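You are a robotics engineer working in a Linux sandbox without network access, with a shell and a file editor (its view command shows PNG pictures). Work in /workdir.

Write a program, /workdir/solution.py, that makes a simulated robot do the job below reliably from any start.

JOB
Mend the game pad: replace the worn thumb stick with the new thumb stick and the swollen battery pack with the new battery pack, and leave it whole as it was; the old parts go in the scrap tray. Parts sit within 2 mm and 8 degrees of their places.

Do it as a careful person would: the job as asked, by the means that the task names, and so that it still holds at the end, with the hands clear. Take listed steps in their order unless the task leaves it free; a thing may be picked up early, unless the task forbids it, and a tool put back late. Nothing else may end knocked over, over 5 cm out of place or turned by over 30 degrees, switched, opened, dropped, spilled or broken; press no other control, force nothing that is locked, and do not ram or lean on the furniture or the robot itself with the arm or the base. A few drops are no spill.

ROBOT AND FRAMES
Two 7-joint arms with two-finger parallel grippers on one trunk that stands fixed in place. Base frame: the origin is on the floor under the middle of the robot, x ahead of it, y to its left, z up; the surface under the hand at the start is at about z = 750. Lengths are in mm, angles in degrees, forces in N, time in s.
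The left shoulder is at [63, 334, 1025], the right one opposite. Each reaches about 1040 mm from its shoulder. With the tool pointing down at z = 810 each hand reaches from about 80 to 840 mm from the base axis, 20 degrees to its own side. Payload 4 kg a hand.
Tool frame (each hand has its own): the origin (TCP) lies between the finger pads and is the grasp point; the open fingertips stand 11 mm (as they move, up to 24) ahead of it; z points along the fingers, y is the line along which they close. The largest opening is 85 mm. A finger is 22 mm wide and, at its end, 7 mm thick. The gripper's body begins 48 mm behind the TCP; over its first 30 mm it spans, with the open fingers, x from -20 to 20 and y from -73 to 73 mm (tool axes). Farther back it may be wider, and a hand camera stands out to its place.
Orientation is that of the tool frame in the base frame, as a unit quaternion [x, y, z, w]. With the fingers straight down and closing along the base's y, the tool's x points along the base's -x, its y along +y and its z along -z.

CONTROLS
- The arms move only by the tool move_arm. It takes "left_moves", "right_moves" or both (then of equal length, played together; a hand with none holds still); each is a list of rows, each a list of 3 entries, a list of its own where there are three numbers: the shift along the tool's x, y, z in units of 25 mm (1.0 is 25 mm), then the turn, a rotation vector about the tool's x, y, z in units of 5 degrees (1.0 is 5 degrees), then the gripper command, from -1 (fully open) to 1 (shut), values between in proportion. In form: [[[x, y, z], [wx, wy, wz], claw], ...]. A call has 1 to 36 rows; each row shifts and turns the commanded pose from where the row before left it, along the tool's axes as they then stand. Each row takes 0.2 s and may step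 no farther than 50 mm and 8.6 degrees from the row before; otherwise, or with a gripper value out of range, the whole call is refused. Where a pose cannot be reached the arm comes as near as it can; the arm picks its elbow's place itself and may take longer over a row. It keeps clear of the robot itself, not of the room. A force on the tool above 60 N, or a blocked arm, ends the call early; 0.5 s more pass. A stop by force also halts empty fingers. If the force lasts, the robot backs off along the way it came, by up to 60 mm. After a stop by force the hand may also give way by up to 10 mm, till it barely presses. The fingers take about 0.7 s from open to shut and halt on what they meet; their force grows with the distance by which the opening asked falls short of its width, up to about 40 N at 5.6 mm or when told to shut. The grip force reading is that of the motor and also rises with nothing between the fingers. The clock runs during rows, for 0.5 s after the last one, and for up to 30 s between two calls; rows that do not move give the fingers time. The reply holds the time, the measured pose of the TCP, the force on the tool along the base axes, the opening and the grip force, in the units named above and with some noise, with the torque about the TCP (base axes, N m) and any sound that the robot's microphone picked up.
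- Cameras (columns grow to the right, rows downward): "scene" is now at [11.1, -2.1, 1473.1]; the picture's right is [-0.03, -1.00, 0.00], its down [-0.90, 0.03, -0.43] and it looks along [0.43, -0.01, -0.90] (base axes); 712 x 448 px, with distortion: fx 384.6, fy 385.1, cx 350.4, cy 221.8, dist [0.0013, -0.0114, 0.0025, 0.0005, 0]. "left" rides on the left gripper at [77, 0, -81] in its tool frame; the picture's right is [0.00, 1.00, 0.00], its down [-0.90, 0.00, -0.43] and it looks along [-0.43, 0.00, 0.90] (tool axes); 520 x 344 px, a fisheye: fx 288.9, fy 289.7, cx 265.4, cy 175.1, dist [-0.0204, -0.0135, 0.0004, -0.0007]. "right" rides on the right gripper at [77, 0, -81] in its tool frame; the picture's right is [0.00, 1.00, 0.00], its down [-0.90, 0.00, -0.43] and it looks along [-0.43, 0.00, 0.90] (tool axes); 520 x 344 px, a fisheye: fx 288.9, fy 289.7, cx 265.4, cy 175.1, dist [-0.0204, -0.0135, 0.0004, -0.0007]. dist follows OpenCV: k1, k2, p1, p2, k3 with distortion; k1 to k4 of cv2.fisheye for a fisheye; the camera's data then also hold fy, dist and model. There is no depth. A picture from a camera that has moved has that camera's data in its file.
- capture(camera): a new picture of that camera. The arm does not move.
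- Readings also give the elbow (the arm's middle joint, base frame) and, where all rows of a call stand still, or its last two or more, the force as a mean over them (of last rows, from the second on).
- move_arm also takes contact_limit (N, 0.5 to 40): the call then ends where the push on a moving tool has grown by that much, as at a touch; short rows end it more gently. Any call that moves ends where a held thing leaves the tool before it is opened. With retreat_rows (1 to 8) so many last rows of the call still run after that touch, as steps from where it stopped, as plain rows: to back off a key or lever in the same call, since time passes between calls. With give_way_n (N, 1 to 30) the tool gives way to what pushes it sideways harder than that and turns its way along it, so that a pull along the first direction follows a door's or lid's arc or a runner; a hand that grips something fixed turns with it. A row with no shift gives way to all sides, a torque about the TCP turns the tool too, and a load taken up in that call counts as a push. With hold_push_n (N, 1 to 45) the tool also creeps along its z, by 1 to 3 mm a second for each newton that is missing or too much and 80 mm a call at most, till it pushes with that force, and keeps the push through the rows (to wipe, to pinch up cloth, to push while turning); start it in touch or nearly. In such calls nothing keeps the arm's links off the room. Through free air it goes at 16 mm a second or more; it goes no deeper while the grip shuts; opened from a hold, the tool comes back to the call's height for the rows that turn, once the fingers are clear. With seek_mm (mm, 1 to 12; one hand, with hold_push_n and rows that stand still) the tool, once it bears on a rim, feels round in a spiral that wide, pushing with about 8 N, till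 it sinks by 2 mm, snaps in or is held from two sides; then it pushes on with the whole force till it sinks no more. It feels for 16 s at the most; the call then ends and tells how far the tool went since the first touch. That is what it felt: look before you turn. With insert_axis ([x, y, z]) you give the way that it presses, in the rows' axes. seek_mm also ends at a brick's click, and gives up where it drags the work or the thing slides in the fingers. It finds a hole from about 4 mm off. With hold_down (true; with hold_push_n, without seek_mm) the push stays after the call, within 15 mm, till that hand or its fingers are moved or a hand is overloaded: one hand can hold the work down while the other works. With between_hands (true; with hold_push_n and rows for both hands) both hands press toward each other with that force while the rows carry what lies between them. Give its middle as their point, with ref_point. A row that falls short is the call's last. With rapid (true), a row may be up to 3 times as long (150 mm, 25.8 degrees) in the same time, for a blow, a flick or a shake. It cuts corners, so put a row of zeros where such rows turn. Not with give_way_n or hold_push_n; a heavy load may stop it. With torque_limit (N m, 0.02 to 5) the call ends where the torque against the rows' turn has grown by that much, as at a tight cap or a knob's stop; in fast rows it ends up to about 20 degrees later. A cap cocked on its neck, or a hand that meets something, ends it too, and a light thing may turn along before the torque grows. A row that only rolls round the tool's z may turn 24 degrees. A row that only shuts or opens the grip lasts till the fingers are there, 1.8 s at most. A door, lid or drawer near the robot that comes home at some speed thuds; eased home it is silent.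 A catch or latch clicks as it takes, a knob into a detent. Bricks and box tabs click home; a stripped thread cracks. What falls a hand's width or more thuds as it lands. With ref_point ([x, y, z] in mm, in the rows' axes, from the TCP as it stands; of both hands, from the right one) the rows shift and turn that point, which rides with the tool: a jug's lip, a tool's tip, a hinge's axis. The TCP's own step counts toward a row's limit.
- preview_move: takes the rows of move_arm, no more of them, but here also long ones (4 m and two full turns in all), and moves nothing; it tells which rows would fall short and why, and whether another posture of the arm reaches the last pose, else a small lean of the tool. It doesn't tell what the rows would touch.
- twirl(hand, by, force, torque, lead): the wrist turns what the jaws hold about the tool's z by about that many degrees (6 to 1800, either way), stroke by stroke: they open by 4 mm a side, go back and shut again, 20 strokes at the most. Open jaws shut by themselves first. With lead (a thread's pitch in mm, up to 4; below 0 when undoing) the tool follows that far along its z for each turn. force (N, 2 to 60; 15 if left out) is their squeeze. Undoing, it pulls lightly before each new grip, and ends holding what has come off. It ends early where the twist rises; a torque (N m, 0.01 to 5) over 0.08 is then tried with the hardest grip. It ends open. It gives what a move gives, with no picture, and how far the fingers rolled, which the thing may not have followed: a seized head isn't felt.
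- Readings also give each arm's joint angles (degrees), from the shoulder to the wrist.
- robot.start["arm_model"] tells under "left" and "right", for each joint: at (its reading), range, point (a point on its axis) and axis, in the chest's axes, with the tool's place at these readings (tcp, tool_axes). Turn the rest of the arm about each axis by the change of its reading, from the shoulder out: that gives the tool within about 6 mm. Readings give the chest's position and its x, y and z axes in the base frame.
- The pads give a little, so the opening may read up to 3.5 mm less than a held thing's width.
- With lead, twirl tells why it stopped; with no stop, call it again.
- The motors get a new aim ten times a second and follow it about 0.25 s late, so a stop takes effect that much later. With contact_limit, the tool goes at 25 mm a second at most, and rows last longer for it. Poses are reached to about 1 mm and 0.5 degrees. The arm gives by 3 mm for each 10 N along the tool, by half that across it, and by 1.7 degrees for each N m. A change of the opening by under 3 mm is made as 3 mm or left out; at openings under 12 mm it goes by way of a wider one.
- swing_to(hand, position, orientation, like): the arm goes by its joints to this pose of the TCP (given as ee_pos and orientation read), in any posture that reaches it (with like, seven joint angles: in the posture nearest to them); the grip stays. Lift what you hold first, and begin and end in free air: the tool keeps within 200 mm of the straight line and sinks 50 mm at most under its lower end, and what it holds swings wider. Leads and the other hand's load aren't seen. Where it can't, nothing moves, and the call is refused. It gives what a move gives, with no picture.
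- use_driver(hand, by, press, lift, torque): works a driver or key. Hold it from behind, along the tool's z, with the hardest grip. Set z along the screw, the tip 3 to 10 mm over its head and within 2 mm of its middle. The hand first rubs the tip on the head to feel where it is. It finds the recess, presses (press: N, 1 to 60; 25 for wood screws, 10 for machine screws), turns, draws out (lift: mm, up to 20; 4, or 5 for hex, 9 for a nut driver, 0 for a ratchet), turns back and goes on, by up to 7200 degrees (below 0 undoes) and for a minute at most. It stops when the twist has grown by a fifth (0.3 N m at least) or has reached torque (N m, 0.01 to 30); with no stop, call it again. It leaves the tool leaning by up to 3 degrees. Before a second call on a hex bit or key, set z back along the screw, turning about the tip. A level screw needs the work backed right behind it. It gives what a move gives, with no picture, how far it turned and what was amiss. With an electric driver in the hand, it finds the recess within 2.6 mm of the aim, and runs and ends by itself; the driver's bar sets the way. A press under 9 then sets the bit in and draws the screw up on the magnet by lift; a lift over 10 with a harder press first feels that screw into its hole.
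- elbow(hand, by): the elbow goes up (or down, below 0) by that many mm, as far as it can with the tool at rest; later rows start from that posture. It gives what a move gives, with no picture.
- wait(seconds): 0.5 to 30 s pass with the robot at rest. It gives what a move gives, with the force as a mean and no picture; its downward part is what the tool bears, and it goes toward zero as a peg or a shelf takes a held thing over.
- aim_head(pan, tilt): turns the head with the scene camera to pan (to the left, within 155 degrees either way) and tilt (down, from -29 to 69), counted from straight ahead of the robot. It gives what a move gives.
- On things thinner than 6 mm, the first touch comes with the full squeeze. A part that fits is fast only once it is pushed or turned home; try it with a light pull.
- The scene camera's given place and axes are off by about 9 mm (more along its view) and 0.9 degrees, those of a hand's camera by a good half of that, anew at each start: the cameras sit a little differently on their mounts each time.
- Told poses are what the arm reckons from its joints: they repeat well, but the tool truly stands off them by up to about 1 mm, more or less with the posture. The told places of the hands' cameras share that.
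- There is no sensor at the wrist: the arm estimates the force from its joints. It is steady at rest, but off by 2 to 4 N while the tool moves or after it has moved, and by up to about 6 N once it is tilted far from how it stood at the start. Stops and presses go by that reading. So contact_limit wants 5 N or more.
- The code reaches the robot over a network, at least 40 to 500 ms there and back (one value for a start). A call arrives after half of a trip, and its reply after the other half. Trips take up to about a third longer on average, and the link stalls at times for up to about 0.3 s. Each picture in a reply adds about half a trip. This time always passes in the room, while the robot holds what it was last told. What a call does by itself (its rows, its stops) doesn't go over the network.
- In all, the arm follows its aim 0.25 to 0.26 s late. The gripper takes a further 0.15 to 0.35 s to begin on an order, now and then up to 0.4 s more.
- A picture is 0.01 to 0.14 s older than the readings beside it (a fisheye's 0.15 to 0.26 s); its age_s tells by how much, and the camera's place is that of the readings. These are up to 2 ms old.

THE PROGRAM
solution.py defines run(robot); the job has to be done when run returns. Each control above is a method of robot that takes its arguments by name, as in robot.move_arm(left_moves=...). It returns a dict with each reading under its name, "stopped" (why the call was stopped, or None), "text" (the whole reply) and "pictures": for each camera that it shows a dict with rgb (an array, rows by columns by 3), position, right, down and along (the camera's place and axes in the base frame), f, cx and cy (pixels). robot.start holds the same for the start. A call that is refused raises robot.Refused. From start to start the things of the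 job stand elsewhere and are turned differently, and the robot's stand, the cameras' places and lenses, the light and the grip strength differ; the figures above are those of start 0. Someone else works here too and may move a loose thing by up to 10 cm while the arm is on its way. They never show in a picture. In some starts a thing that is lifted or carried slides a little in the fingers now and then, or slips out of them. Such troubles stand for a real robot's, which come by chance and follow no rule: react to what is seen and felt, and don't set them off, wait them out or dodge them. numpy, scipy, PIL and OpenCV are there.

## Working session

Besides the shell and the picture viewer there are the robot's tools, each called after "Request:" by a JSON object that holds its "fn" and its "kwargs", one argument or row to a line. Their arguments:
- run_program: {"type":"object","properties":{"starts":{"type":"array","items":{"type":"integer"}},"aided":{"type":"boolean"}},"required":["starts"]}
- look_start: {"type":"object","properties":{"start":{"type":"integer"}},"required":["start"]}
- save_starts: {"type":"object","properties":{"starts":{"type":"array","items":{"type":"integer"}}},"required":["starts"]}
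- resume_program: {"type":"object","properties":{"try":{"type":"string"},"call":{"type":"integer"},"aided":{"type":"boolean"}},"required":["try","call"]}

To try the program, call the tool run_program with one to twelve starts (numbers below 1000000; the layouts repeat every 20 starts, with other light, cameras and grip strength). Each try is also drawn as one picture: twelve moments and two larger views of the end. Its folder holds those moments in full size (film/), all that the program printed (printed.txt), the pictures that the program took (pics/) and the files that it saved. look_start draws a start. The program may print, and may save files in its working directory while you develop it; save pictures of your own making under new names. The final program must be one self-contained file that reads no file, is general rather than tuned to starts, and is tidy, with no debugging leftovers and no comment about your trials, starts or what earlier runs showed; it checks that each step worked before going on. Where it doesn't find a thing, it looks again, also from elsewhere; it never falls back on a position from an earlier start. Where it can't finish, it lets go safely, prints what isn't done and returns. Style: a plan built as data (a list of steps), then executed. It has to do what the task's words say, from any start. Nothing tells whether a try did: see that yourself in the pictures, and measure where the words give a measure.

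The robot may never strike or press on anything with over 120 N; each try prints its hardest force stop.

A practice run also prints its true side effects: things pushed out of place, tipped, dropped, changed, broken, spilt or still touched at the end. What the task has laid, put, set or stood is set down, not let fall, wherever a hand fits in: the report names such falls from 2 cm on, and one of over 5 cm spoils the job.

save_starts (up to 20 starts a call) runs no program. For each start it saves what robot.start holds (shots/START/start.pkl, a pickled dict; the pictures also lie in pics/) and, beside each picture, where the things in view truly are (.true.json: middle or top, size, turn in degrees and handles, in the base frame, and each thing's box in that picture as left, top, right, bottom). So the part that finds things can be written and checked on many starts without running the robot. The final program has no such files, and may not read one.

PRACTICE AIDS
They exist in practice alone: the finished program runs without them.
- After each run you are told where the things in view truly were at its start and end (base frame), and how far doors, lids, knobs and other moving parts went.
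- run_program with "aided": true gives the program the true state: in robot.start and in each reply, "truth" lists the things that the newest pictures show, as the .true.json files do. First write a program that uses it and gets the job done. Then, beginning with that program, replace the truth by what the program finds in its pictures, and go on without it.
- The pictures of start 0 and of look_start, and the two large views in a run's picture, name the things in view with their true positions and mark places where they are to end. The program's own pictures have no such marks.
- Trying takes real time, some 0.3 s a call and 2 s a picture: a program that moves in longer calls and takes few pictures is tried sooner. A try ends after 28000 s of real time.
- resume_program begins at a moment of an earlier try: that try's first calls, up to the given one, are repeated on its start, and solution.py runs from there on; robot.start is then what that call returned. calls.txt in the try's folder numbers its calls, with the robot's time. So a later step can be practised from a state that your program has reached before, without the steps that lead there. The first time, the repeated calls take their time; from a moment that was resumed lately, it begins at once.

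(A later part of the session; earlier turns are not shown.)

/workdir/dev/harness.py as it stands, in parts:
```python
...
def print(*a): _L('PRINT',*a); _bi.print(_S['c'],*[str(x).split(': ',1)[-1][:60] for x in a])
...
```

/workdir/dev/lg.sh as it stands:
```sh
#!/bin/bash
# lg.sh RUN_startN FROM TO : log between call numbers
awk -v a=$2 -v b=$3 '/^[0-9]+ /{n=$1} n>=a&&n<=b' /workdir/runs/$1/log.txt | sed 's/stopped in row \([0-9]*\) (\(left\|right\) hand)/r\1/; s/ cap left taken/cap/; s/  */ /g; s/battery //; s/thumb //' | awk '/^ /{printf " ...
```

View /workdir/dev/m.png

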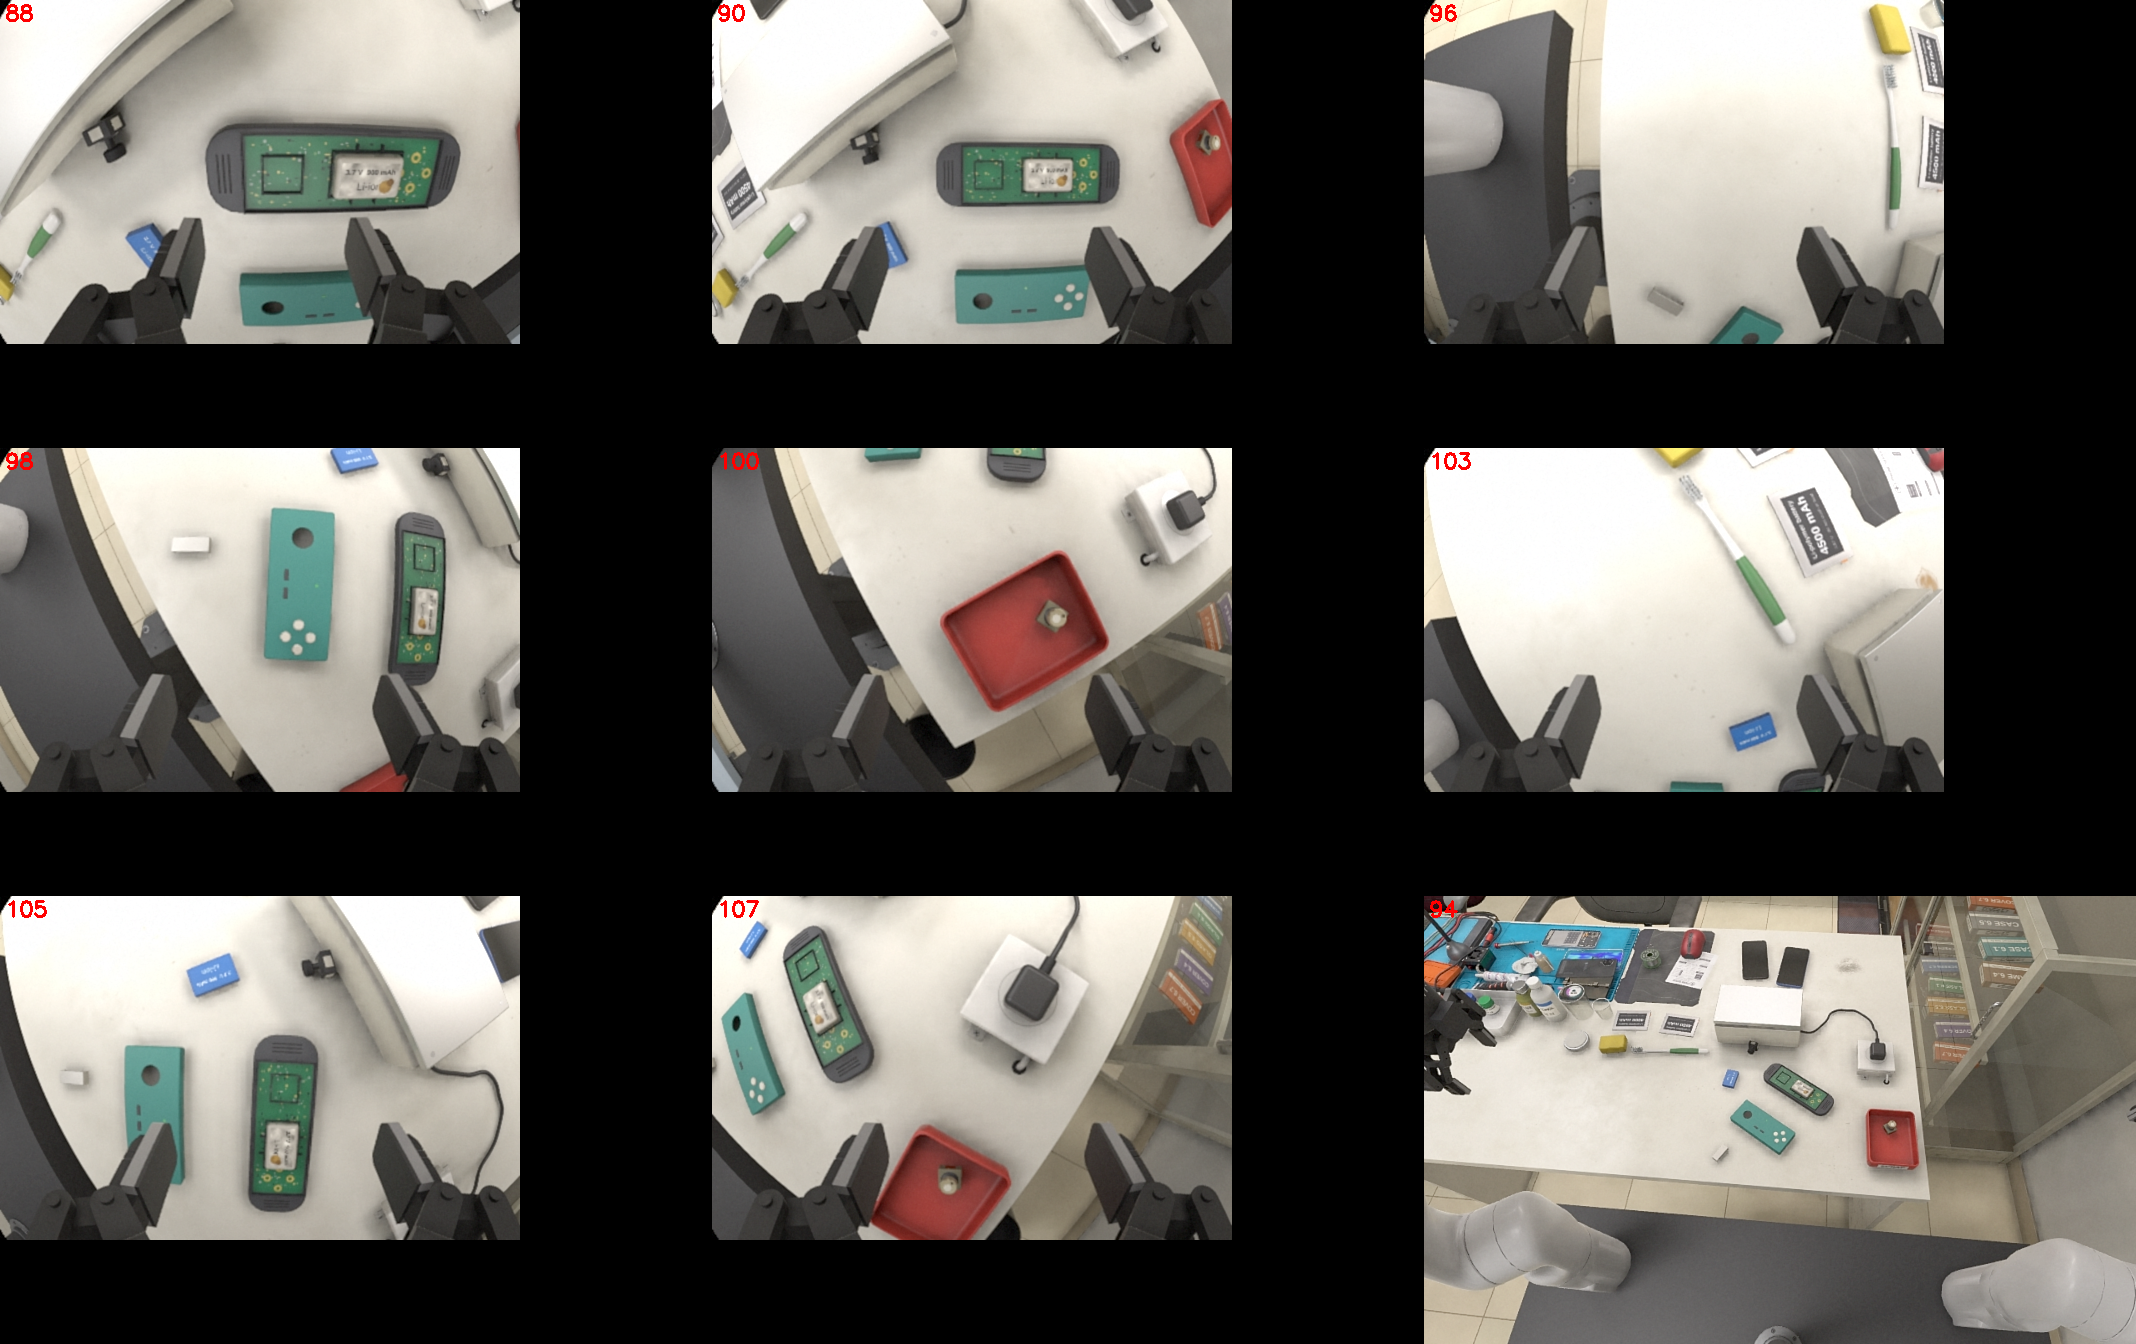

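Request:
{"fn": "run_program", "kwargs": {
  "starts": [4,5,6,7,8,12,14,17],
  "aided": true
}}

```text
start 4: the program ran to its end; ended at 686 s after 324 calls; force stops 0; side effects: none; picture: runs/017_start4/film.png
truly, at the start (base frame, mm): game pad body middle [372.0, 19.0, 759.0], turned -45.0 degrees; battery pack middle [250.0, 172.0, 754.0], turned 74.0 degrees; thumb stick middle [438.0, 300.0, 763.0], turned -124.0 degrees; face shell middle [372.0, 19.0, 772.0], turned -45.0 degrees; worn thumb stick middle [342.0, 48.0, 777.0], turned -45.0 degrees; scrap tray top [300.0, -155.0, 754.0], turned -90.0 degrees; heating plate plug middle [505.0, -130.0, 783.0], turned 90.0 degrees; heating plate cord middle [612.0, -65.0, 762.0]; scrap tray middle [300.0, -155.0, 764.0], turned -90.0 degrees; heating plate middle [590.0, 150.0, 790.0], turned 90.0 degrees; toothbrush middle [495.0, 360.0, 758.0], turned 94.0 degrees; spare battery middle [580.0, 355.0, 752.0], turned 85.0 degrees; cleaning sponge middle [500.0, 500.0, 761.0]
truly, at the end (base frame, mm): game pad body middle [368.0, 23.0, 759.0], turned -47.0 degrees; thumb stick middle [340.0, 53.0, 777.0], turned -136.0 degrees; face shell middle [368.0, 23.0, 772.0], turned -46.0 degrees; worn thumb stick middle [272.0, -156.0, 767.0], turned -14.0 degrees; swollen battery pack middle [316.0, -154.0, 758.0], turned -64.0 degrees; scrap tray top [299.0, -156.0, 754.0], turned -90.0 degrees; cleaning sponge middle [500.0, 500.0, 761.0]; alcohol pad tin middle [505.0, 595.0, 757.0], turned 90.0 degrees; toothbrush middle [495.0, 360.0, 758.0], turned 94.0 degrees; lid middle [588.0, 677.0, 860.0], turned -90.0 degrees; spare battery middle [585.0, 480.0, 752.0], turned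 94.0 degrees; small plastic cup middle [598.0, 550.0, 770.0], turned 90.0 degrees; big plastic cup middle [600.0, 611.0, 785.0], turned 90.0 degrees; alcohol bottle middle [588.0, 677.0, 806.0], turned -90.0 degrees; spare battery middle [580.0, 355.0, 752.0], turned 85.0 degrees; lid middle [602.0, 736.0, 831.0], turned -90.0 degrees
181 the fingers missed the battery clamp
195 the fingers missed the battery clamp
211 the fingers missed the battery clamp
238 the fingers missed the battery clamp
324 The game pad is mended.

start 5: the program ran to its end; ended at 176 s after 74 calls; force stops 1, the hardest at 70 N; side effects: none; picture: runs/017_start5/film.png
truly, at the start (base frame, mm): game pad body middle [340.0, -13.0, 759.0], turned -68.0 degrees; battery pack middle [500.0, 42.0, 754.0], turned -73.0 degrees; thumb stick middle [416.0, 118.0, 763.0], turned 37.0 degrees; face shell middle [340.0, -13.0, 772.0], turned -68.0 degrees; worn thumb stick middle [325.0, 25.0, 777.0], turned -68.0 degrees; scrap tray top [350.0, -255.0, 754.0], turned -90.0 degrees; heating plate plug middle [555.0, -230.0, 783.0], turned 90.0 degrees; heating plate cord middle [662.0, -165.0, 762.0]; scrap tray middle [350.0, -255.0, 764.0], turned -90.0 degrees; toothbrush middle [545.0, 260.0, 758.0], turned 94.0 degrees; heating plate middle [640.0, 50.0, 790.0], turned 90.0 degrees; spare battery middle [630.0, 255.0, 752.0], turned 85.0 degrees; cleaning sponge middle [550.0, 400.0, 761.0]; spare battery middle [635.0, 380.0, 752.0], turned 94.0 degrees
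truly, at the end (base frame, mm): game pad body middle [339.0, -15.0, 759.0], turned -68.0 degrees; battery pack middle [500.0, 42.0, 754.0], turned -73.0 degrees; thumb stick middle [416.0, 118.0, 763.0], turned 37.0 degrees; battery clamp middle [447.0, -144.0, 756.0], turned -57.0 degrees; face shell middle [323.0, 188.0, 759.0], turned -38.0 degrees; worn thumb stick middle [324.0, 23.0, 777.0], turned -68.0 degrees; swollen battery pack middle [344.0, -26.0, 767.0], turned -68.0 degrees; scrap tray top [350.0, -255.0, 754.0], turned -90.0 degrees; scrap tray middle [350.0, -255.0, 764.0], turned -90.0 degrees; heating plate plug middle [555.0, -230.0, 783.0], turned 90.0 degrees; heating plate cord middle [662.0, -165.0, 762.0]; heating plate middle [640.0, 50.0, 790.0], turned 90.0 degrees; toothbrush middle [545.0, 260.0, 758.0], turned 94.0 degrees; spare battery middle [630.0, 255.0, 752.0], turned 85.0 degrees
63 the right hand was stopped: stopped in row 4 (left hand): th
64 the left arm fell short of its aim
65 the left arm fell short of its aim
66 the left arm fell short of its aim
67 the left arm fell short of its aim
68 the left arm fell short of its aim
69 the left arm fell short of its aim
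74 Not done: take the battery clamp off; scrap the worn thumb stick; fit

start 6: the program ran to its end; ended at 530 s after 225 calls; force stops 1, the hardest at 72 N; side effects: none; picture: runs/017_start6/film.png
truly, at the start (base frame, mm): game pad body middle [330.0, -57.0, 759.0], turned -63.0 degrees; battery pack middle [265.0, 212.0, 754.0], turned 63.0 degrees; thumb stick middle [263.0, 94.0, 763.0], turned 2.0 degrees; face shell middle [330.0, -57.0, 772.0], turned -63.0 degrees; worn thumb stick middle [312.0, -21.0, 777.0], turned -63.0 degrees; scrap tray top [300.0, -255.0, 754.0], turned -90.0 degrees; heating plate middle [590.0, 50.0, 790.0], turned 90.0 degrees; toothbrush middle [495.0, 260.0, 758.0], turned 94.0 degrees; spare battery middle [580.0, 255.0, 752.0], turned 85.0 degrees; heating plate plug middle [505.0, -230.0, 783.0], turned 90.0 degrees; cleaning sponge middle [500.0, 400.0, 761.0]; spare battery middle [585.0, 380.0, 752.0], turned 94.0 degrees; scrap tray middle [300.0, -255.0, 764.0], turned -90.0 degrees; heating plate cord middle [612.0, -165.0, 762.0]; small plastic cup middle [598.0, 450.0, 770.0], turned 90.0 degrees; job sheet middle [786.0, 260.0, 752.0], its own corners [[845.0, 195.0, 750.0], [865.0, 298.0, 752.0], [728.0, 326.0, 752.0], [707.0, 223.0, 752.0]], 100% lying open
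truly, at the end (base frame, mm): game pad body middle [327.0, -58.0, 759.0], turned -63.0 degrees; thumb stick middle [309.0, -21.0, 777.0], turned 28.0 degrees; face shell middle [327.0, -58.0, 772.0], turned -63.0 degrees; worn thumb stick middle [325.0, -256.0, 767.0], turned -18.0 degrees; swollen battery pack middle [278.0, -256.0, 758.0], turned -81.0 degrees; scrap tray top [300.0, -255.0, 754.0], turned -90.0 degrees; alcohol pad tin middle [505.0, 495.0, 757.0], turned 90.0 degrees; lid middle [588.0, 577.0, 860.0], turned -90.0 degrees; cleaning sponge middle [500.0, 400.0, 761.0]; scrap tray middle [300.0, -255.0, 764.0], turned -90.0 degrees; alcohol bottle middle [588.0, 577.0, 806.0], turned -90.0 degrees; lid middle [602.0, 636.0, 831.0], turned -90.0 degrees; big plastic cup middle [600.0, 511.0, 785.0], turned 90.0 degrees; small plastic cup middle [598.0, 450.0, 770.0], turned 90.0 degrees; flux bottle middle [602.0, 636.0, 791.0], turned -90.0 degrees; spare battery middle [585.0, 380.0, 752.0], turned 94.0 degrees
63 the right hand was stopped: stopped in row 4 (left hand): th
141 the fingers missed the new battery pack
225 The game pad is mended.

start 7: the program ran to its end; ended at 418 s after 201 calls; force stops 0; side effects: none; picture: runs/017_start7/film.png
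truly, at the start (base frame, mm): game pad body middle [426.0, 81.0, 759.0], turned -45.0 degrees; battery pack middle [442.0, 214.0, 754.0], turned 5.0 degrees; thumb stick middle [349.0, 228.0, 763.0], turned 60.0 degrees; face shell middle [426.0, 81.0, 772.0], turned -45.0 degrees; worn thumb stick middle [397.0, 110.0, 777.0], turned -45.0 degrees; scrap tray top [350.0, -155.0, 754.0], turned -90.0 degrees; scrap tray middle [350.0, -155.0, 764.0], turned -90.0 degrees; heating plate plug middle [555.0, -130.0, 783.0], turned 90.0 degrees; toothbrush middle [545.0, 360.0, 758.0], turned 94.0 degrees; spare battery middle [630.0, 355.0, 752.0], turned 85.0 degrees; heating plate middle [640.0, 150.0, 790.0], turned 90.0 degrees; heating plate cord middle [662.0, -65.0, 762.0]; cleaning sponge middle [550.0, 500.0, 761.0]; spare battery middle [635.0, 480.0, 752.0], turned 94.0 degrees
truly, at the end (base frame, mm): game pad body middle [423.0, 82.0, 759.0], turned -47.0 degrees; thumb stick middle [395.0, 111.0, 777.0], turned 44.0 degrees; face shell middle [423.0, 82.0, 772.0], turned -47.0 degrees; worn thumb stick middle [376.0, -155.0, 767.0], turned -8.0 degrees; swollen battery pack middle [328.0, -157.0, 758.0], turned -67.0 degrees; scrap tray top [350.0, -155.0, 754.0], turned -90.0 degrees; cleaning sponge middle [550.0, 500.0, 761.0]; alcohol pad tin middle [555.0, 595.0, 757.0], turned 90.0 degrees; toothbrush middle [545.0, 360.0, 758.0], turned 94.0 degrees; lid middle [638.0, 677.0, 860.0], turned -90.0 degrees; spare battery middle [635.0, 480.0, 752.0], turned 94.0 degrees; small plastic cup middle [648.0, 550.0, 770.0], turned 90.0 degrees; big plastic cup middle [650.0, 611.0, 785.0], turned 90.0 degrees; alcohol bottle middle [638.0, 677.0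, 806.0], turned -90.0 degrees; scrap tray middle [350.0, -155.0, 764.0], turned -90.0 degrees; spare battery middle [630.0, 355.0, 752.0], turned 85.0 degrees
201 The game pad is mended.

start 8: the program ran to its end; ended at 438 s after 202 calls; force stops 0; side effects: none; picture: runs/017_start8/film.png
truly, at the start (base frame, mm): game pad body middle [409.0, 32.0, 759.0], turned -58.0 degrees; battery pack middle [438.0, 214.0, 754.0], turned 13.0 degrees; thumb stick middle [241.0, 166.0, 763.0], turned 167.0 degrees; face shell middle [409.0, 32.0, 772.0], turned -58.0 degrees; worn thumb stick middle [387.0, 66.0, 777.0], turned -58.0 degrees; scrap tray top [300.0, -205.0, 754.0], turned -90.0 degrees; toothbrush middle [495.0, 310.0, 758.0], turned 94.0 degrees; heating plate plug middle [505.0, -180.0, 783.0], turned 90.0 degrees; spare battery middle [580.0, 305.0, 752.0], turned 85.0 degrees; heating plate middle [590.0, 100.0, 790.0], turned 90.0 degrees; heating plate cord middle [612.0, -115.0, 762.0]; cleaning sponge middle [500.0, 450.0, 761.0]; scrap tray middle [300.0, -205.0, 764.0], turned -90.0 degrees; spare battery middle [585.0, 430.0, 752.0], turned 94.0 degrees; small plastic cup middle [598.0, 500.0, 770.0], turned 90.0 degrees; alcohol pad tin middle [505.0, 545.0, 757.0], turned 90.0 degrees
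truly, at the end (base frame, mm): game pad body middle [405.0, 31.0, 759.0], turned -60.0 degrees; thumb stick middle [384.0, 67.0, 777.0], turned -150.0 degrees; face shell middle [405.0, 31.0, 772.0], turned -60.0 degrees; worn thumb stick middle [325.0, -205.0, 767.0], turned -16.0 degrees; swollen battery pack middle [279.0, -207.0, 758.0], turned -94.0 degrees; scrap tray top [300.0, -205.0, 754.0], turned -90.0 degrees; cleaning sponge middle [500.0, 450.0, 761.0]; alcohol pad tin middle [505.0, 545.0, 757.0], turned 90.0 degrees; lid middle [588.0, 627.0, 860.0], turned -90.0 degrees; alcohol bottle middle [588.0, 627.0, 806.0], turned -90.0 degrees; big plastic cup middle [600.0, 561.0, 785.0], turned 90.0 degrees; small plastic cup middle [598.0, 500.0, 770.0], turned 90.0 degrees; toothbrush middle [495.0, 310.0, 758.0], turned 94.0 degrees; spare battery middle [585.0, 430.0, 752.0], turned 94.0 degrees; lid middle [602.0, 686.0, 831.0], turned -90.0 degrees; scrap tray middle [300.0, -205.0, 764.0], turned -90.0 degrees
202 The game pad is mended.

start 12: the program ran to its end; ended at 500 s after 222 calls; force stops 0; side effects: none; picture: runs/017_start12/film.png
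truly, at the start (base frame, mm): game pad body middle [434.0, 38.0, 759.0], turned -122.0 degrees; battery pack middle [284.0, 188.0, 754.0], turned -88.0 degrees; thumb stick middle [347.0, 246.0, 763.0], turned 50.0 degrees; face shell middle [434.0, 38.0, 772.0], turned -122.0 degrees; worn thumb stick middle [456.0, 73.0, 777.0], turned -122.0 degrees; scrap tray top [300.0, -155.0, 754.0], turned -90.0 degrees; heating plate plug middle [505.0, -130.0, 783.0], turned 90.0 degrees; heating plate middle [590.0, 150.0, 790.0], turned 90.0 degrees; toothbrush middle [495.0, 360.0, 758.0], turned 94.0 degrees; spare battery middle [580.0, 355.0, 752.0], turned 85.0 degrees; scrap tray middle [300.0, -155.0, 764.0], turned -90.0 degrees; heating plate cord middle [612.0, -65.0, 762.0]; cleaning sponge middle [500.0, 500.0, 761.0]; spare battery middle [585.0, 480.0, 752.0], turned 94.0 degrees; small plastic cup middle [598.0, 550.0, 770.0], turned 90.0 degrees
truly, at the end (base frame, mm): game pad body middle [429.0, 38.0, 759.0], turned -122.0 degrees; thumb stick middle [450.0, 73.0, 777.0], turned 59.0 degrees; face shell middle [429.0, 38.0, 772.0], turned -121.0 degrees; worn thumb stick middle [327.0, -155.0, 767.0], turned -158.0 degrees; swollen battery pack middle [280.0, -157.0, 758.0], turned -129.0 degrees; scrap tray top [300.0, -155.0, 754.0], turned -90.0 degrees; cleaning sponge middle [500.0, 500.0, 761.0]; alcohol pad tin middle [505.0, 595.0, 757.0], turned 90.0 degrees; toothbrush middle [495.0, 360.0, 758.0], turned 94.0 degrees; lid middle [588.0, 677.0, 860.0], turned -90.0 degrees; spare battery middle [585.0, 480.0, 752.0], turned 94.0 degrees; small plastic cup middle [598.0, 550.0, 770.0], turned 90.0 degrees; big plastic cup middle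 [600.0, 611.0, 785.0], turned 90.0 degrees; alcohol bottle middle [588.0, 677.0, 806.0], turned -90.0 degrees; spare battery middle [580.0, 355.0, 752.0], turned 85.0 degrees; lid middle [602.0, 736.0, 831.0], turned -90.0 degrees
103 the new thumb stick has slipped
106 the new thumb stick has slipped
222 The game pad is mended.

start 14: the program ran to its end; ended at 554 s after 244 calls; force stops 0; side effects: none; picture: runs/017_start14/film.png
truly, at the start (base frame, mm): game pad body middle [295.0, -68.0, 759.0], turned -104.0 degrees; battery pack middle [326.0, 206.0, 754.0], turned -84.0 degrees; thumb stick middle [298.0, 70.0, 763.0], turned 72.0 degrees; face shell middle [295.0, -68.0, 772.0], turned -104.0 degrees; worn thumb stick middle [305.0, -28.0, 777.0], turned -104.0 degrees; scrap tray top [300.0, -255.0, 754.0], turned -90.0 degrees; heating plate plug middle [505.0, -230.0, 783.0], turned 90.0 degrees; heating plate cord middle [612.0, -165.0, 762.0]; scrap tray middle [300.0, -255.0, 764.0], turned -90.0 degrees; heating plate middle [590.0, 50.0, 790.0], turned 90.0 degrees; toothbrush middle [495.0, 260.0, 758.0], turned 94.0 degrees; spare battery middle [580.0, 255.0, 752.0], turned 85.0 degrees; cleaning sponge middle [500.0, 400.0, 761.0]; spare battery middle [585.0, 380.0, 752.0], turned 94.0 degrees
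truly, at the end (base frame, mm): game pad body middle [294.0, -72.0, 759.0], turned -104.0 degrees; thumb stick middle [304.0, -32.0, 777.0], turned 76.0 degrees; face shell middle [294.0, -72.0, 772.0], turned -104.0 degrees; worn thumb stick middle [326.0, -256.0, 767.0], turned -118.0 degrees; swollen battery pack middle [278.0, -255.0, 758.0], turned -113.0 degrees; scrap tray top [300.0, -255.0, 754.0], turned -90.0 degrees; alcohol pad tin middle [505.0, 495.0, 757.0], turned 90.0 degrees; lid middle [588.0, 577.0, 860.0], turned -90.0 degrees; cleaning sponge middle [500.0, 400.0, 761.0]; scrap tray middle [300.0, -255.0, 764.0], turned -90.0 degrees; alcohol bottle middle [588.0, 577.0, 806.0], turned -90.0 degrees; lid middle [602.0, 636.0, 831.0], turned -90.0 degrees; big plastic cup middle [600.0, 511.0, 785.0], turned 90.0 degrees; small plastic cup middle [598.0, 450.0, 770.0], turned 90.0 degrees; flux bottle middle [602.0, 636.0, 791.0], turned -90.0 degrees; spare battery middle [585.0, 380.0, 752.0], turned 94.0 degrees
173 the battery clamp did not snap home
244 The game pad is mended.

start 17: the program ran to its end; ended at 434 s after 200 calls; force stops 0; side effects: none; picture: runs/017_start17/film.png
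truly, at the start (base frame, mm): game pad body middle [440.0, 143.0, 759.0], turned -83.0 degrees; battery pack middle [355.0, 212.0, 754.0], turned -80.0 degrees; thumb stick middle [418.0, 302.0, 763.0], turned 173.0 degrees; face shell middle [440.0, 143.0, 772.0], turned -83.0 degrees; worn thumb stick middle [435.0, 183.0, 777.0], turned -83.0 degrees; scrap tray top [350.0, -105.0, 754.0], turned -90.0 degrees; scrap tray middle [350.0, -105.0, 764.0], turned -90.0 degrees; heating plate plug middle [555.0, -80.0, 783.0], turned 90.0 degrees; toothbrush middle [545.0, 410.0, 758.0], turned 94.0 degrees; spare battery middle [630.0, 405.0, 752.0], turned 85.0 degrees; cleaning sponge middle [550.0, 550.0, 761.0]; heating plate middle [640.0, 200.0, 790.0], turned 90.0 degrees; spare battery middle [635.0, 530.0, 752.0], turned 94.0 degrees; heating plate cord middle [662.0, -15.0, 762.0]; small plastic cup middle [648.0, 600.0, 770.0], turned 90.0 degrees; alcohol pad tin middle [555.0, 645.0, 757.0], turned 90.0 degrees
truly, at the end (base frame, mm): game pad body middle [433.0, 138.0, 759.0], turned -85.0 degrees; thumb stick middle [430.0, 179.0, 777.0], turned 95.0 degrees; face shell middle [433.0, 138.0, 772.0], turned -85.0 degrees; worn thumb stick middle [376.0, -104.0, 767.0], turned -128.0 degrees; swollen battery pack middle [328.0, -105.0, 758.0], turned -96.0 degrees; scrap tray top [350.0, -105.0, 754.0], turned -90.0 degrees; cleaning sponge middle [550.0, 550.0, 761.0]; toothbrush middle [545.0, 410.0, 758.0], turned 94.0 degrees; alcohol pad tin middle [555.0, 645.0, 757.0], turned 90.0 degrees; spare battery middle [635.0, 530.0, 752.0], turned 94.0 degrees; spare battery middle [630.0, 405.0, 752.0], turned 85.0 degrees; lid middle [638.0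, 727.0, 860.0], turned -90.0 degrees; small plastic cup middle [648.0, 600.0, 770.0], turned 90.0 degrees; big plastic cup middle [650.0, 661.0, 785.0], turned 90.0 degrees; alcohol bottle middle [638.0, 727.0, 806.0], turned -90.0 degrees
200 The game pad is mended.
```

```bash
cd /workdir; dev/lg.sh 017_start5 46 74 260; echo; echo; dev/lg.sh 017_start6 56 70 260
```

```text
46 l move 3 t121 P 330.8 181.1 774.6 F -1.5 1.4 -0.2 w 70.1 j -34 131 138 
47 l move 10 t124 P 330.9 181.3 865.0 F 0.3 2.1 -1.1 w 70.1 j -53 125 154 
48 cap | TRUE clamp 344 -25 769 y-68 t0; spack 345 -26 767 y-68 t0 | spot face shell (322.4 187.7 750.0 y-37.9 t0.0) ['0.91', '0.91']
> set_aside clamp
> take_out clamp
> view_pad
49 l move 11 t128 P 338.7 -8.8 865.3 F -1.4 0.8 0.2 w 85.2 j -53 102 160 
50 cap | fit track (0.7 -1.0 0.0 y-0.4 t0.0) 0.99 262
> hold_body
51 r swin 0 t134 P 402.7 -170.6 920.0 F 0.5 -1.5 -1.2 w 0.0 j 0 110 34 
52 r move 5 t136 P 402.6 -170.6 920.1 F 0.8 -1.6 -1.2 w 0.0 j 0 110 34 
53 r move 7 t138 P 370.7 -96.7 825.5 F 1.0 -2.1 -3.2 w 0.0 j -6 118 36 
54 cap | fit track (-0.0 -0.1 0.0 y0.0 t0.0) 0.99 262
55 r move 10 cont=7 t141 P 372.4 -95.9 786.3 F -0.8 -1.7 -0.7 w 0.0 j -9 119 40 r10: TOUCH | TRUE wstick 325 24 776 y-68 t0
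56 r move 8 hold=36 t143 P 372.1 -95.7 785.9 F -1.3 -2.2 37.3 w 0.0 j -9 119 41  | TRUE wstick 325 24 777 y-68 t0
57 l move 5 t146 P 343.5 -25.4 878.4 F 0.5 3.0 -1.6 w 48.0 j -54 97 162 
58 l move 18 cont=7 t150 P 344.0 -25.7 789.5 F -1.0 1.8 0.1 w 48.0 j -47 102 155 
59 l move 3 t152 P 344.1 -25.3 790.5 F -0.2 1.8 3.1 w 35.5 j -47 102 155 
60 l move 10 t154 P 343.8 -26.1 806.0 F -0.6 3.3 -1.1 w 35.5 j -48 102 156 heard: pop | TRUE clamp 344 -26 784 y-68 t0
61 r move 5 t156 P 369.0 -96.9 810.8 F 0.8 -2.0 -12.6 w 0.0 j -7 119 37  | TRUE body 339 -15 759 y-68 t0; clamp 346 -29 790 y-68 t2; wstick 324 23 777 y-68 t0; spack 344 -26 767 y-68 t0
62 r move 3 t157 P 367.6 -98.1 823.0 F 3.1 -5.8 -32.1 w 0.0 j -6 118 34  | TRUE clamp 347 -33 800 y-68 t4
63 r move 7 t159 P 373.8 -118.6 847.6 F 0.8 -3.7 -2.2 w 0.0 j -2 117 26 r4: the force on the tool passed its limit at 70 N (the readings are from after the stop) (hand on the other arm) stops so far: 1, the hardest at 70 N | TRUE clamp 353 -54 822 y-68 t6
PRINT take the clamp off: the right hand was stopped: r4: the force on the tool passed its limit at 70 N (the readings are from after the stop) (hand on the other arm); the commanded pose is now the measured one
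> let_go
> put_away
64 l move 13 t162 P 410.3 -92.1 854.5 F -29.6 35.8 5.7 w 35.5 j -48 86 153 left hand out of reach, approached as far as the arm can: row 10 (row 10: the arm would meet the other arm; short by 7.0 mm and 1.0 degrees) stops so far: 1, the hardest at 70 N | TRUE 
PRINT take the clamp off: the left arm fell short of its aim
> let_go
> put_away
65 l move 9 t163 P 410.4 -91.7 854.1 F -30.1 36.5 5.4 w 35.5 j -48 86 153 left hand out of reach, approached as far as the arm can: row 2 (row 2: the arm would meet the other arm; short by 12.0 mm and 2.0 degrees) stops so far: 1, the hardest at 70 N | TRUE cl
PRINT take the clamp off: the left arm fell short of its aim
> let_go
> put_away
66 l move 9 t164 P 410.6 -91.7 854.1 F -29.7 36.7 5.4 w 35.5 j -48 86 153 left hand out of reach, approached as far as the arm can: row 2 (row 2: the arm would meet the other arm; short by 14.0 mm and 2.0 degrees) stops so far: 1, the hardest at 70 N | TRUE cl
PRINT take the clamp off: the left arm fell short of its aim
> let_go
> put_away
67 l move 9 t166 P 410.6 -91.8 854.1 F -30.1 36.7 5.3 w 35.5 j -48 86 153 left hand out of reach, approached as far as the arm can: row 2 (row 2: the arm would meet the other arm; short by 14.0 mm and 2.0 degrees) stops so far: 1, the hardest at 70 N
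PRINT take the clamp off: the left arm fell short of its aim
> let_go
> put_away
68 l move 9 t167 P 410.8 -92.0 854.1 F -30.0 36.9 4.4 w 35.5 j -48 86 154 left hand out of reach, approached as far as the arm can: row 2 (row 2: the arm would meet the other arm; short by 14.0 mm and 2.0 degrees) stops so far: 1, the hardest at 70 N
PRINT take the clamp off: the left arm fell short of its aim
> let_go
> put_away
69 l move 9 t169 P 410.7 -91.9 854.2 F -29.7 36.7 4.7 w 35.5 j -48 86 154 left hand out of reach, approached as far as the arm can: row 2 (row 2: the arm would meet the other arm; short by 14.0 mm and 2.0 degrees) stops so far: 1, the hardest at 70 N
PRINT take the clamp off: the left arm fell short of its aim
> give_up
> let_go
> put_away
70 l move 9 t170 P 410.6 -91.8 854.2 F -29.8 36.8 5.0 w 35.5 j -48 86 154 left hand out of reach, approached as far as the arm can: row 2 (row 2: the arm would meet the other arm; short by 14.0 mm and 2.0 degrees) stops so far: 1, the hardest at 70 N
71 l move 21 cont=7 t171 P 412.0 -92.5 851.7 F -1.1 1.6 -0.3 w 35.5 j -47 86 154 r3: TOUCH (hand on the other arm) stops so far: 1, the hardest at 70 N | TRUE clamp 414 -94 830 y-58 t6
72 l move 21 cont=7 t172 P 412.0 -92.9 848.2 F -1.7 0.9 -1.3 w 35.5 j -47 86 154 r3: TOUCH (hand on the other arm) stops so far: 1, the hardest at 70 N | TRUE clamp 414 -94 826 y-58 t6
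73 l move 3 t174 P 412.0 -92.7 848.0 F -2.1 1.7 -1.5 w 48.0 j -47 86 154 stops so far: 1, the hardest at 70 N | TRUE clamp 447 -144 756 y-57 t0
74 l move 4 t176 P 411.4 -92.7 865.1 F -2.0 2.9 0.9 w 48.0 j -48 85 155 stops so far: 1, the hardest at 70 N
PRINT Not done: take the clamp off; scrap the worn stick; fit the new thumb stick; scrap the swollen battery pack; fit the new battery pack; put the battery clamp back; put the face shell back; take the hands clear
cpu 9.361732963000001 wall 04:22:13



56 r move 8 hold=36 t158 P 370.3 -135.7 785.8 F 0.3 -1.7 35.6 w 0.0 j -7 119 48  | TRUE wstick 311 -20 777 y-63 t0
57 l move 5 t161 P 335.7 -68.7 879.1 F -0.1 0.5 -0.5 w 48.1 j -42 91 161 
58 l move 18 cont=7 t165 P 335.6 -68.6 790.2 F 0.8 -1.7 -1.4 w 48.1 j -37 96 156 
59 l move 3 t167 P 336.0 -68.3 790.7 F 0.5 -1.2 -0.7 w 35.5 j -37 96 155 
60 l move 10 t170 P 336.0 -68.3 806.4 F -1.0 -0.5 -1.5 w 35.5 j -38 96 156 heard: pop | TRUE clamp 335 -68 784 y-63 t0
61 r move 5 t172 P 367.0 -136.4 811.5 F -0.5 -3.0 -12.5 w 0.0 j -6 119 44  | TRUE body 328 -56 759 y-63 t0; clamp 337 -70 791 y-63 t2; wstick 309 -20 777 y-63 t0; spack 334 -67 767 y-63 t0
62 r move 3 t173 P 366.5 -137.6 823.7 F 1.5 -3.2 -28.1 w 0.0 j -5 119 41  | TRUE clamp 339 -74 801 y-63 t4
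63 r move 7 t175 P 373.7 -156.6 851.3 F -0.1 -0.4 -3.3 w 0.0 j -2 117 36 r4: the force on the tool passed its limit at 72 N (the readings are from after the stop) (hand on the other arm) stops so far: 1, the hardest at 72 N | TRUE clamp 346 -95 826 y-62 t6
PRINT take the clamp off: the right hand was stopped: r4: the force on the tool passed its limit at 72 N (the readings are from after the stop) (hand on the other arm); the commanded pose is now the measured one
> let_go
> put_away
64 l move 12 t178 P 249.4 -159.7 851.4 F -0.7 0.8 -2.7 w 35.5 j -40 91 143 stops so far: 1, the hardest at 72 N | TRUE clamp 250 -161 829 y-62 t6
65 l move 18 cont=7 t182 P 242.9 -137.6 777.9 F -0.5 0.4 0.4 w 35.5 j -36 94 143 r18: TOUCH stops so far: 1, the hardest at 72 N | TRUE clamp 243 -137 756 y-63 t1
66 l move 3 t184 P 242.9 -137.7 777.9 F -0.4 0.0 -0.6 w 48.1 j -36 93 143 stops so far: 1, the hardest at 72 N | TRUE clamp 243 -137 756 y-63 t0
67 l move 10 t187 P 242.1 -138.5 864.9 F 0.4 -0.7 -0.5 w 48.1 j -41 89 147 stops so far: 1, the hardest at 72 N
68 cap | spot clamp (241.9 -137.1 750.0 y-63.3 t0.0) ['0.69', '0.69', '0.59']
69 r move 5 t190 P 374.1 -158.0 920.3 F -0.2 -0.6 -0.1 w 0.0 j -1 111 31 stops so far: 1, the hardest at 72 N
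70 r swin 0 t195 P 308.5 -505.1 1009.7 F 0.4 -0.4 -0.3 w 0.0 j 9 111 -54 stops so far: 1, the hardest at 72 N
```

```bash
cd /workdir; for s in 4 5 6 7 8 12 14 17; do echo "== $s"; awk '/take_out battery clamp/{f=1} f&&/hold=36/{g=1} g&&/^[0-9]+ .*(r move|l move 10)/{print; if(++n>=4)exit}' runs/017_start$s/log.txt | cut -c1-100; done; ls runs/017_start5/film
```

```text
== 4
57   r move 8 hold=36 t139 P 430.8 -44.0 785.8 F -2.1 -3.8 39.9 w 0.0 j -5 95 40 
61   l move 10 t150 P 377.3 11.6 805.8 F -0.8 -0.4 -0.7 w 35.7 j -38 103 147 
62   r move 5 t151 P 427.6 -44.9 808.9 F 2.8 -1.3 -9.7 w 0.0 j -4 95 38 
63   r move 4 t153 P 426.6 -47.1 821.5 F 4.7 -2.1 -25.8 w 0.0 j -4 94 36 
== 5
56   r move 8 hold=36 t143 P 372.1 -95.7 785.9 F -1.3 -2.2 37.3 w 0.0 j -9 119 41 
60   l move 10 t154 P 343.8 -26.1 806.0 F -0.6 3.3 -1.1 w 35.5 j -48 102 156  heard: pop
61   r move 5 t156 P 369.0 -96.9 810.8 F 0.8 -2.0 -12.6 w 0.0 j -7 119 37 
62   r move 3 t157 P 367.6 -98.1 823.0 F 3.1 -5.8 -32.1 w 0.0 j -6 118 34 
== 6
56   r move 8 hold=36 t158 P 370.3 -135.7 785.8 F 0.3 -1.7 35.6 w 0.0 j -7 119 48 
60   l move 10 t170 P 336.0 -68.3 806.4 F -1.0 -0.5 -1.5 w 35.5 j -38 96 156  heard: pop
61   r move 5 t172 P 367.0 -136.4 811.5 F -0.5 -3.0 -12.5 w 0.0 j -6 119 44 
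62   r move 3 t173 P 366.5 -137.6 823.7 F 1.5 -3.2 -28.1 w 0.0 j -5 119 41 
== 7
55   r move 8 hold=36 t134 P 487.1 18.6 786.0 F -3.4 -5.6 35.7 w 0.0 j -4 76 33 
59   l move 10 t146 P 433.7 73.3 805.6 F 1.3 -0.1 0.3 w 35.9 j -43 102 154 
60   r move 5 t148 P 483.5 16.5 805.7 F 2.4 0.0 -5.3 w 0.0 j -4 77 31 
61   r move 4 t149 P 483.1 14.1 819.6 F 4.7 0.8 -25.3 w 0.0 j -3 76 29 
== 8
56   r move 8 hold=36 t140 P 454.9 -44.8 785.8 F -2.5 -3.8 37.0 w 0.0 j -6 96 33 
60   l move 10 t151 P 414.6 21.4 805.5 F -0.7 -0.1 -1.3 w 35.7 j -48 98 159  heard: pop
61   r move 5 t153 P 451.2 -45.5 807.8 F 1.4 -1.3 -9.4 w 0.0 j -5 96 31 
62   r move 4 t154 P 450.0 -47.9 821.2 F 2.3 -1.5 -28.2 w 0.0 j -4 96 28 
== 12
54   r move 8 hold=36 t145 P 387.6 -38.7 785.9 F -2.3 0.4 36.9 w 0.0 j -36 131 -15 
58   l move 10 t156 P 426.9 27.2 806.0 F 1.4 -2.3 -2.3 w 35.6 j 3 99 -94  heard: pop
59   r move 5 t158 P 384.9 -40.0 815.4 F -1.8 -1.0 1.4 w 0.0 j -27 130 -12 
60   r move 3 t159 P 384.9 -40.0 831.5 F -2.1 -1.2 1.2 w 0.0 j -21 129 -11 
== 14
54   r move 8 hold=36 t147 P 276.0 -156.7 787.4 F 6.3 -1.2 34.9 w 0.0 j -11 134 33 
58   l move 10 t158 P 291.4 -79.9 805.7 F -1.6 0.6 -0.1 w 35.7 j 4 100 -132 
59   r move 5 t160 P 273.7 -156.7 814.3 F 2.4 -3.5 -12.9 w 0.0 j -8 133 25 
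60   r move 3 t161 P 274.8 -157.3 834.4 F 3.8 -3.8 -2.0 w 0.0 j -7 133 23 
== 17
54   r move 8 hold=36 t136 P 445.9 52.8 785.9 F -6.6 -5.1 37.8 w 0.0 j -8 101 8 
58   l move 10 t147 P 438.3 129.2 805.3 F -0.4 0.1 -1.2 w 35.6 j 7 108 -117  heard: pop
59   r move 5 t149 P 442.1 50.3 806.0 F -0.6 -0.9 -6.8 w 0.0 j -6 101 4 
60   r move 4 t150 P 440.8 47.5 819.3 F 3.4 2.7 -25.7 w 0.0 j -3 99 0 
00_0s.png
01_19s.png
02_29s.png
03_51s.png
04_62s.png
05_76s.png
06_99s.png
07_112s.png
08_128s.png
09_144s.png
10_162s.png
11_176s.png
```

View /workdir/runs/017_start5/film.png

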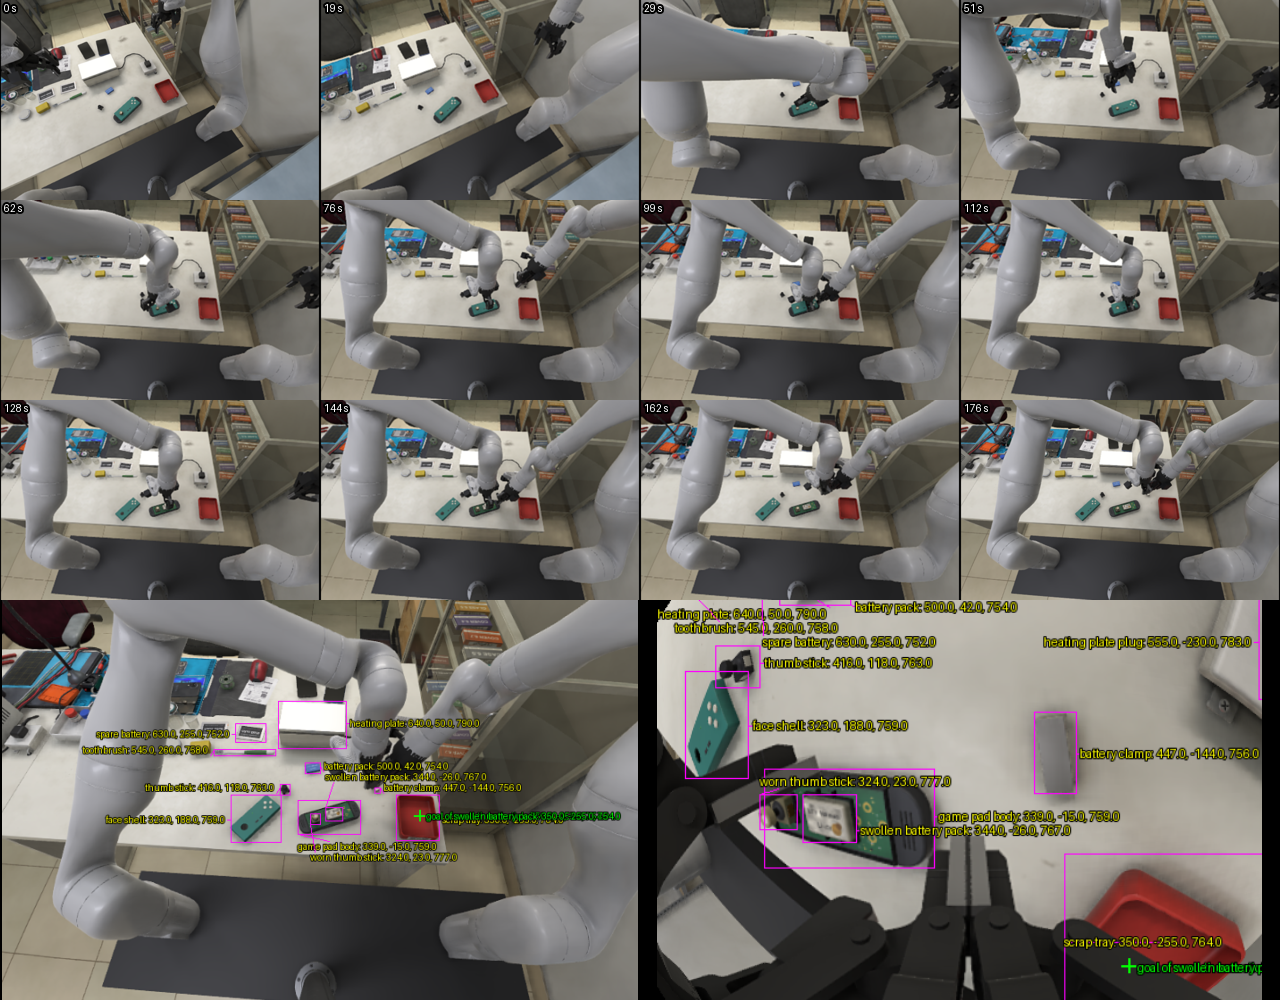

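```bash
cd /workdir; for s in 4 5 7 17; do echo "== $s"; awk '/take_out face/{f=1} f&&/hold=36/{g=1} g&&/^[0-9]+ .*(r move|l move 1[0-9])/{print; if(++n>=6)exit}' runs/017_start$s/log.txt | cut -c1-100; done; grep -c "other arm" runs/017*/log.txt; python3 - <<'E'
import cv2
a=cv2.imread('/workdir/runs/017_start5/film/09_144s.png'); b=cv2.imread('/workdir/runs/017_start5/film/10_162s.png'); c=cv2.imread('/workdir/runs/017_start5/film/06_99s.png'); print(a.shape)
import numpy as np
h,w=a.shape[:2]
cv2.imwrite('/workdir/dev/m.png',np.hstack([cv2.resize((255*(x[int(h*.25):int(h*.65),int(w*.38):int(w*.68)]/255)**.6).astype('u1'),(560,480),interpolation=cv2.INTER_CUBIC) for x in (c,a,b)]))
E
```

```text
== 4
32   r move 8 hold=36 t84 P 436.0 -42.1 786.0 F -2.4 -4.2 35.8 w 0.0 j -4 93 41 
34   l move 18 cont=7 t91 P 378.3 12.5 788.5 F -0.8 1.3 -0.1 w 70.3 j -35 103 147 stopped in row 18 
37   l move 10 t96 P 378.6 12.7 802.1 F -0.6 0.5 -0.7 w 58.0 j -36 103 147  heard: pop
38   r move 5 t98 P 431.9 -43.9 806.7 F 1.8 0.3 -10.0 w 0.0 j -4 94 39 
39   r move 4 t99 P 432.6 -48.3 820.9 F 5.0 -3.0 -32.2 w 0.0 j -3 94 37 
40   r move 3 t100 P 432.4 -49.9 826.1 F 7.7 -3.5 -37.6 w 0.0 j -3 94 36 
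== 5
32   r move 8 hold=36 t85 P 373.7 -94.6 786.0 F -0.4 -1.6 38.0 w 0.0 j -9 119 42 
34   l move 18 cont=7 t92 P 343.2 -23.8 788.8 F -2.1 2.1 1.3 w 70.3 j -45 103 156 stopped in row 18 
37   l move 10 t98 P 344.1 -23.4 801.9 F -1.7 1.1 -0.8 w 58.1 j -47 102 157  heard: pop
38   r move 5 t100 P 370.6 -96.3 809.2 F 2.2 -2.4 -17.0 w 0.0 j -6 119 37 
39   r move 4 t101 P 370.0 -99.2 821.8 F 3.6 -8.4 -35.5 w 0.0 j -4 118 33 
40   r move 3 t103 P 372.0 -97.2 846.9 F 2.1 -5.7 -0.9 w 0.0 j -5 117 33 
== 7
32   r move 8 hold=36 t83 P 488.3 18.5 786.3 F -3.8 -6.0 36.5 w 0.0 j -4 76 33 
34   l move 18 cont=7 t90 P 432.7 74.7 787.1 F 1.4 0.9 2.2 w 70.5 j -39 103 154 
36   l move 10 t94 P 432.9 74.7 802.4 F 0.8 0.2 0.9 w 58.0 j -41 102 156  heard: pop
37   r move 5 t96 P 484.5 16.8 805.3 F 3.1 -0.6 -8.8 w 0.0 j -3 76 31 
38   r move 4 t97 P 484.9 13.2 817.5 F 6.0 -3.4 -27.0 w 0.0 j -3 76 29 
39   r move 3 t98 P 482.3 10.8 818.1 F 9.5 -1.1 -27.3 w 0.0 j -3 76 28 
== 17
32   r move 8 hold=36 t86 P 450.8 53.1 785.9 F -4.9 -4.3 36.6 w 0.0 j -9 100 8 
34   l move 18 cont=7 t93 P 441.6 132.6 786.0 F -2.0 1.3 2.3 w 70.3 j 1 109 -122 
36   l move 10 t98 P 441.2 131.8 801.7 F -0.6 -0.1 -1.7 w 58.0 j 2 108 -121  heard: pop
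37   r move 5 t99 P 446.2 50.3 806.5 F -2.2 0.9 -0.4 w 0.0 j -7 100 5 
38   r move 4 t101 P 446.7 50.8 830.4 F -2.0 2.0 -1.6 w 0.0 j -6 99 3 
39   r move 6 t102 P 459.4 -25.4 919.8 F -1.4 0.2 -1.2 w 0.0 j -3 99 3 
runs/017_start12/log.txt:1
runs/017_start14/log.txt:0
runs/017_start17/log.txt:0
runs/017_start4/log.txt:1
runs/017_start5/log.txt:12
runs/017_start6/log.txt:2
runs/017_start7/log.txt:0
runs/017_start8/log.txt:0
(400, 640, 3)
```

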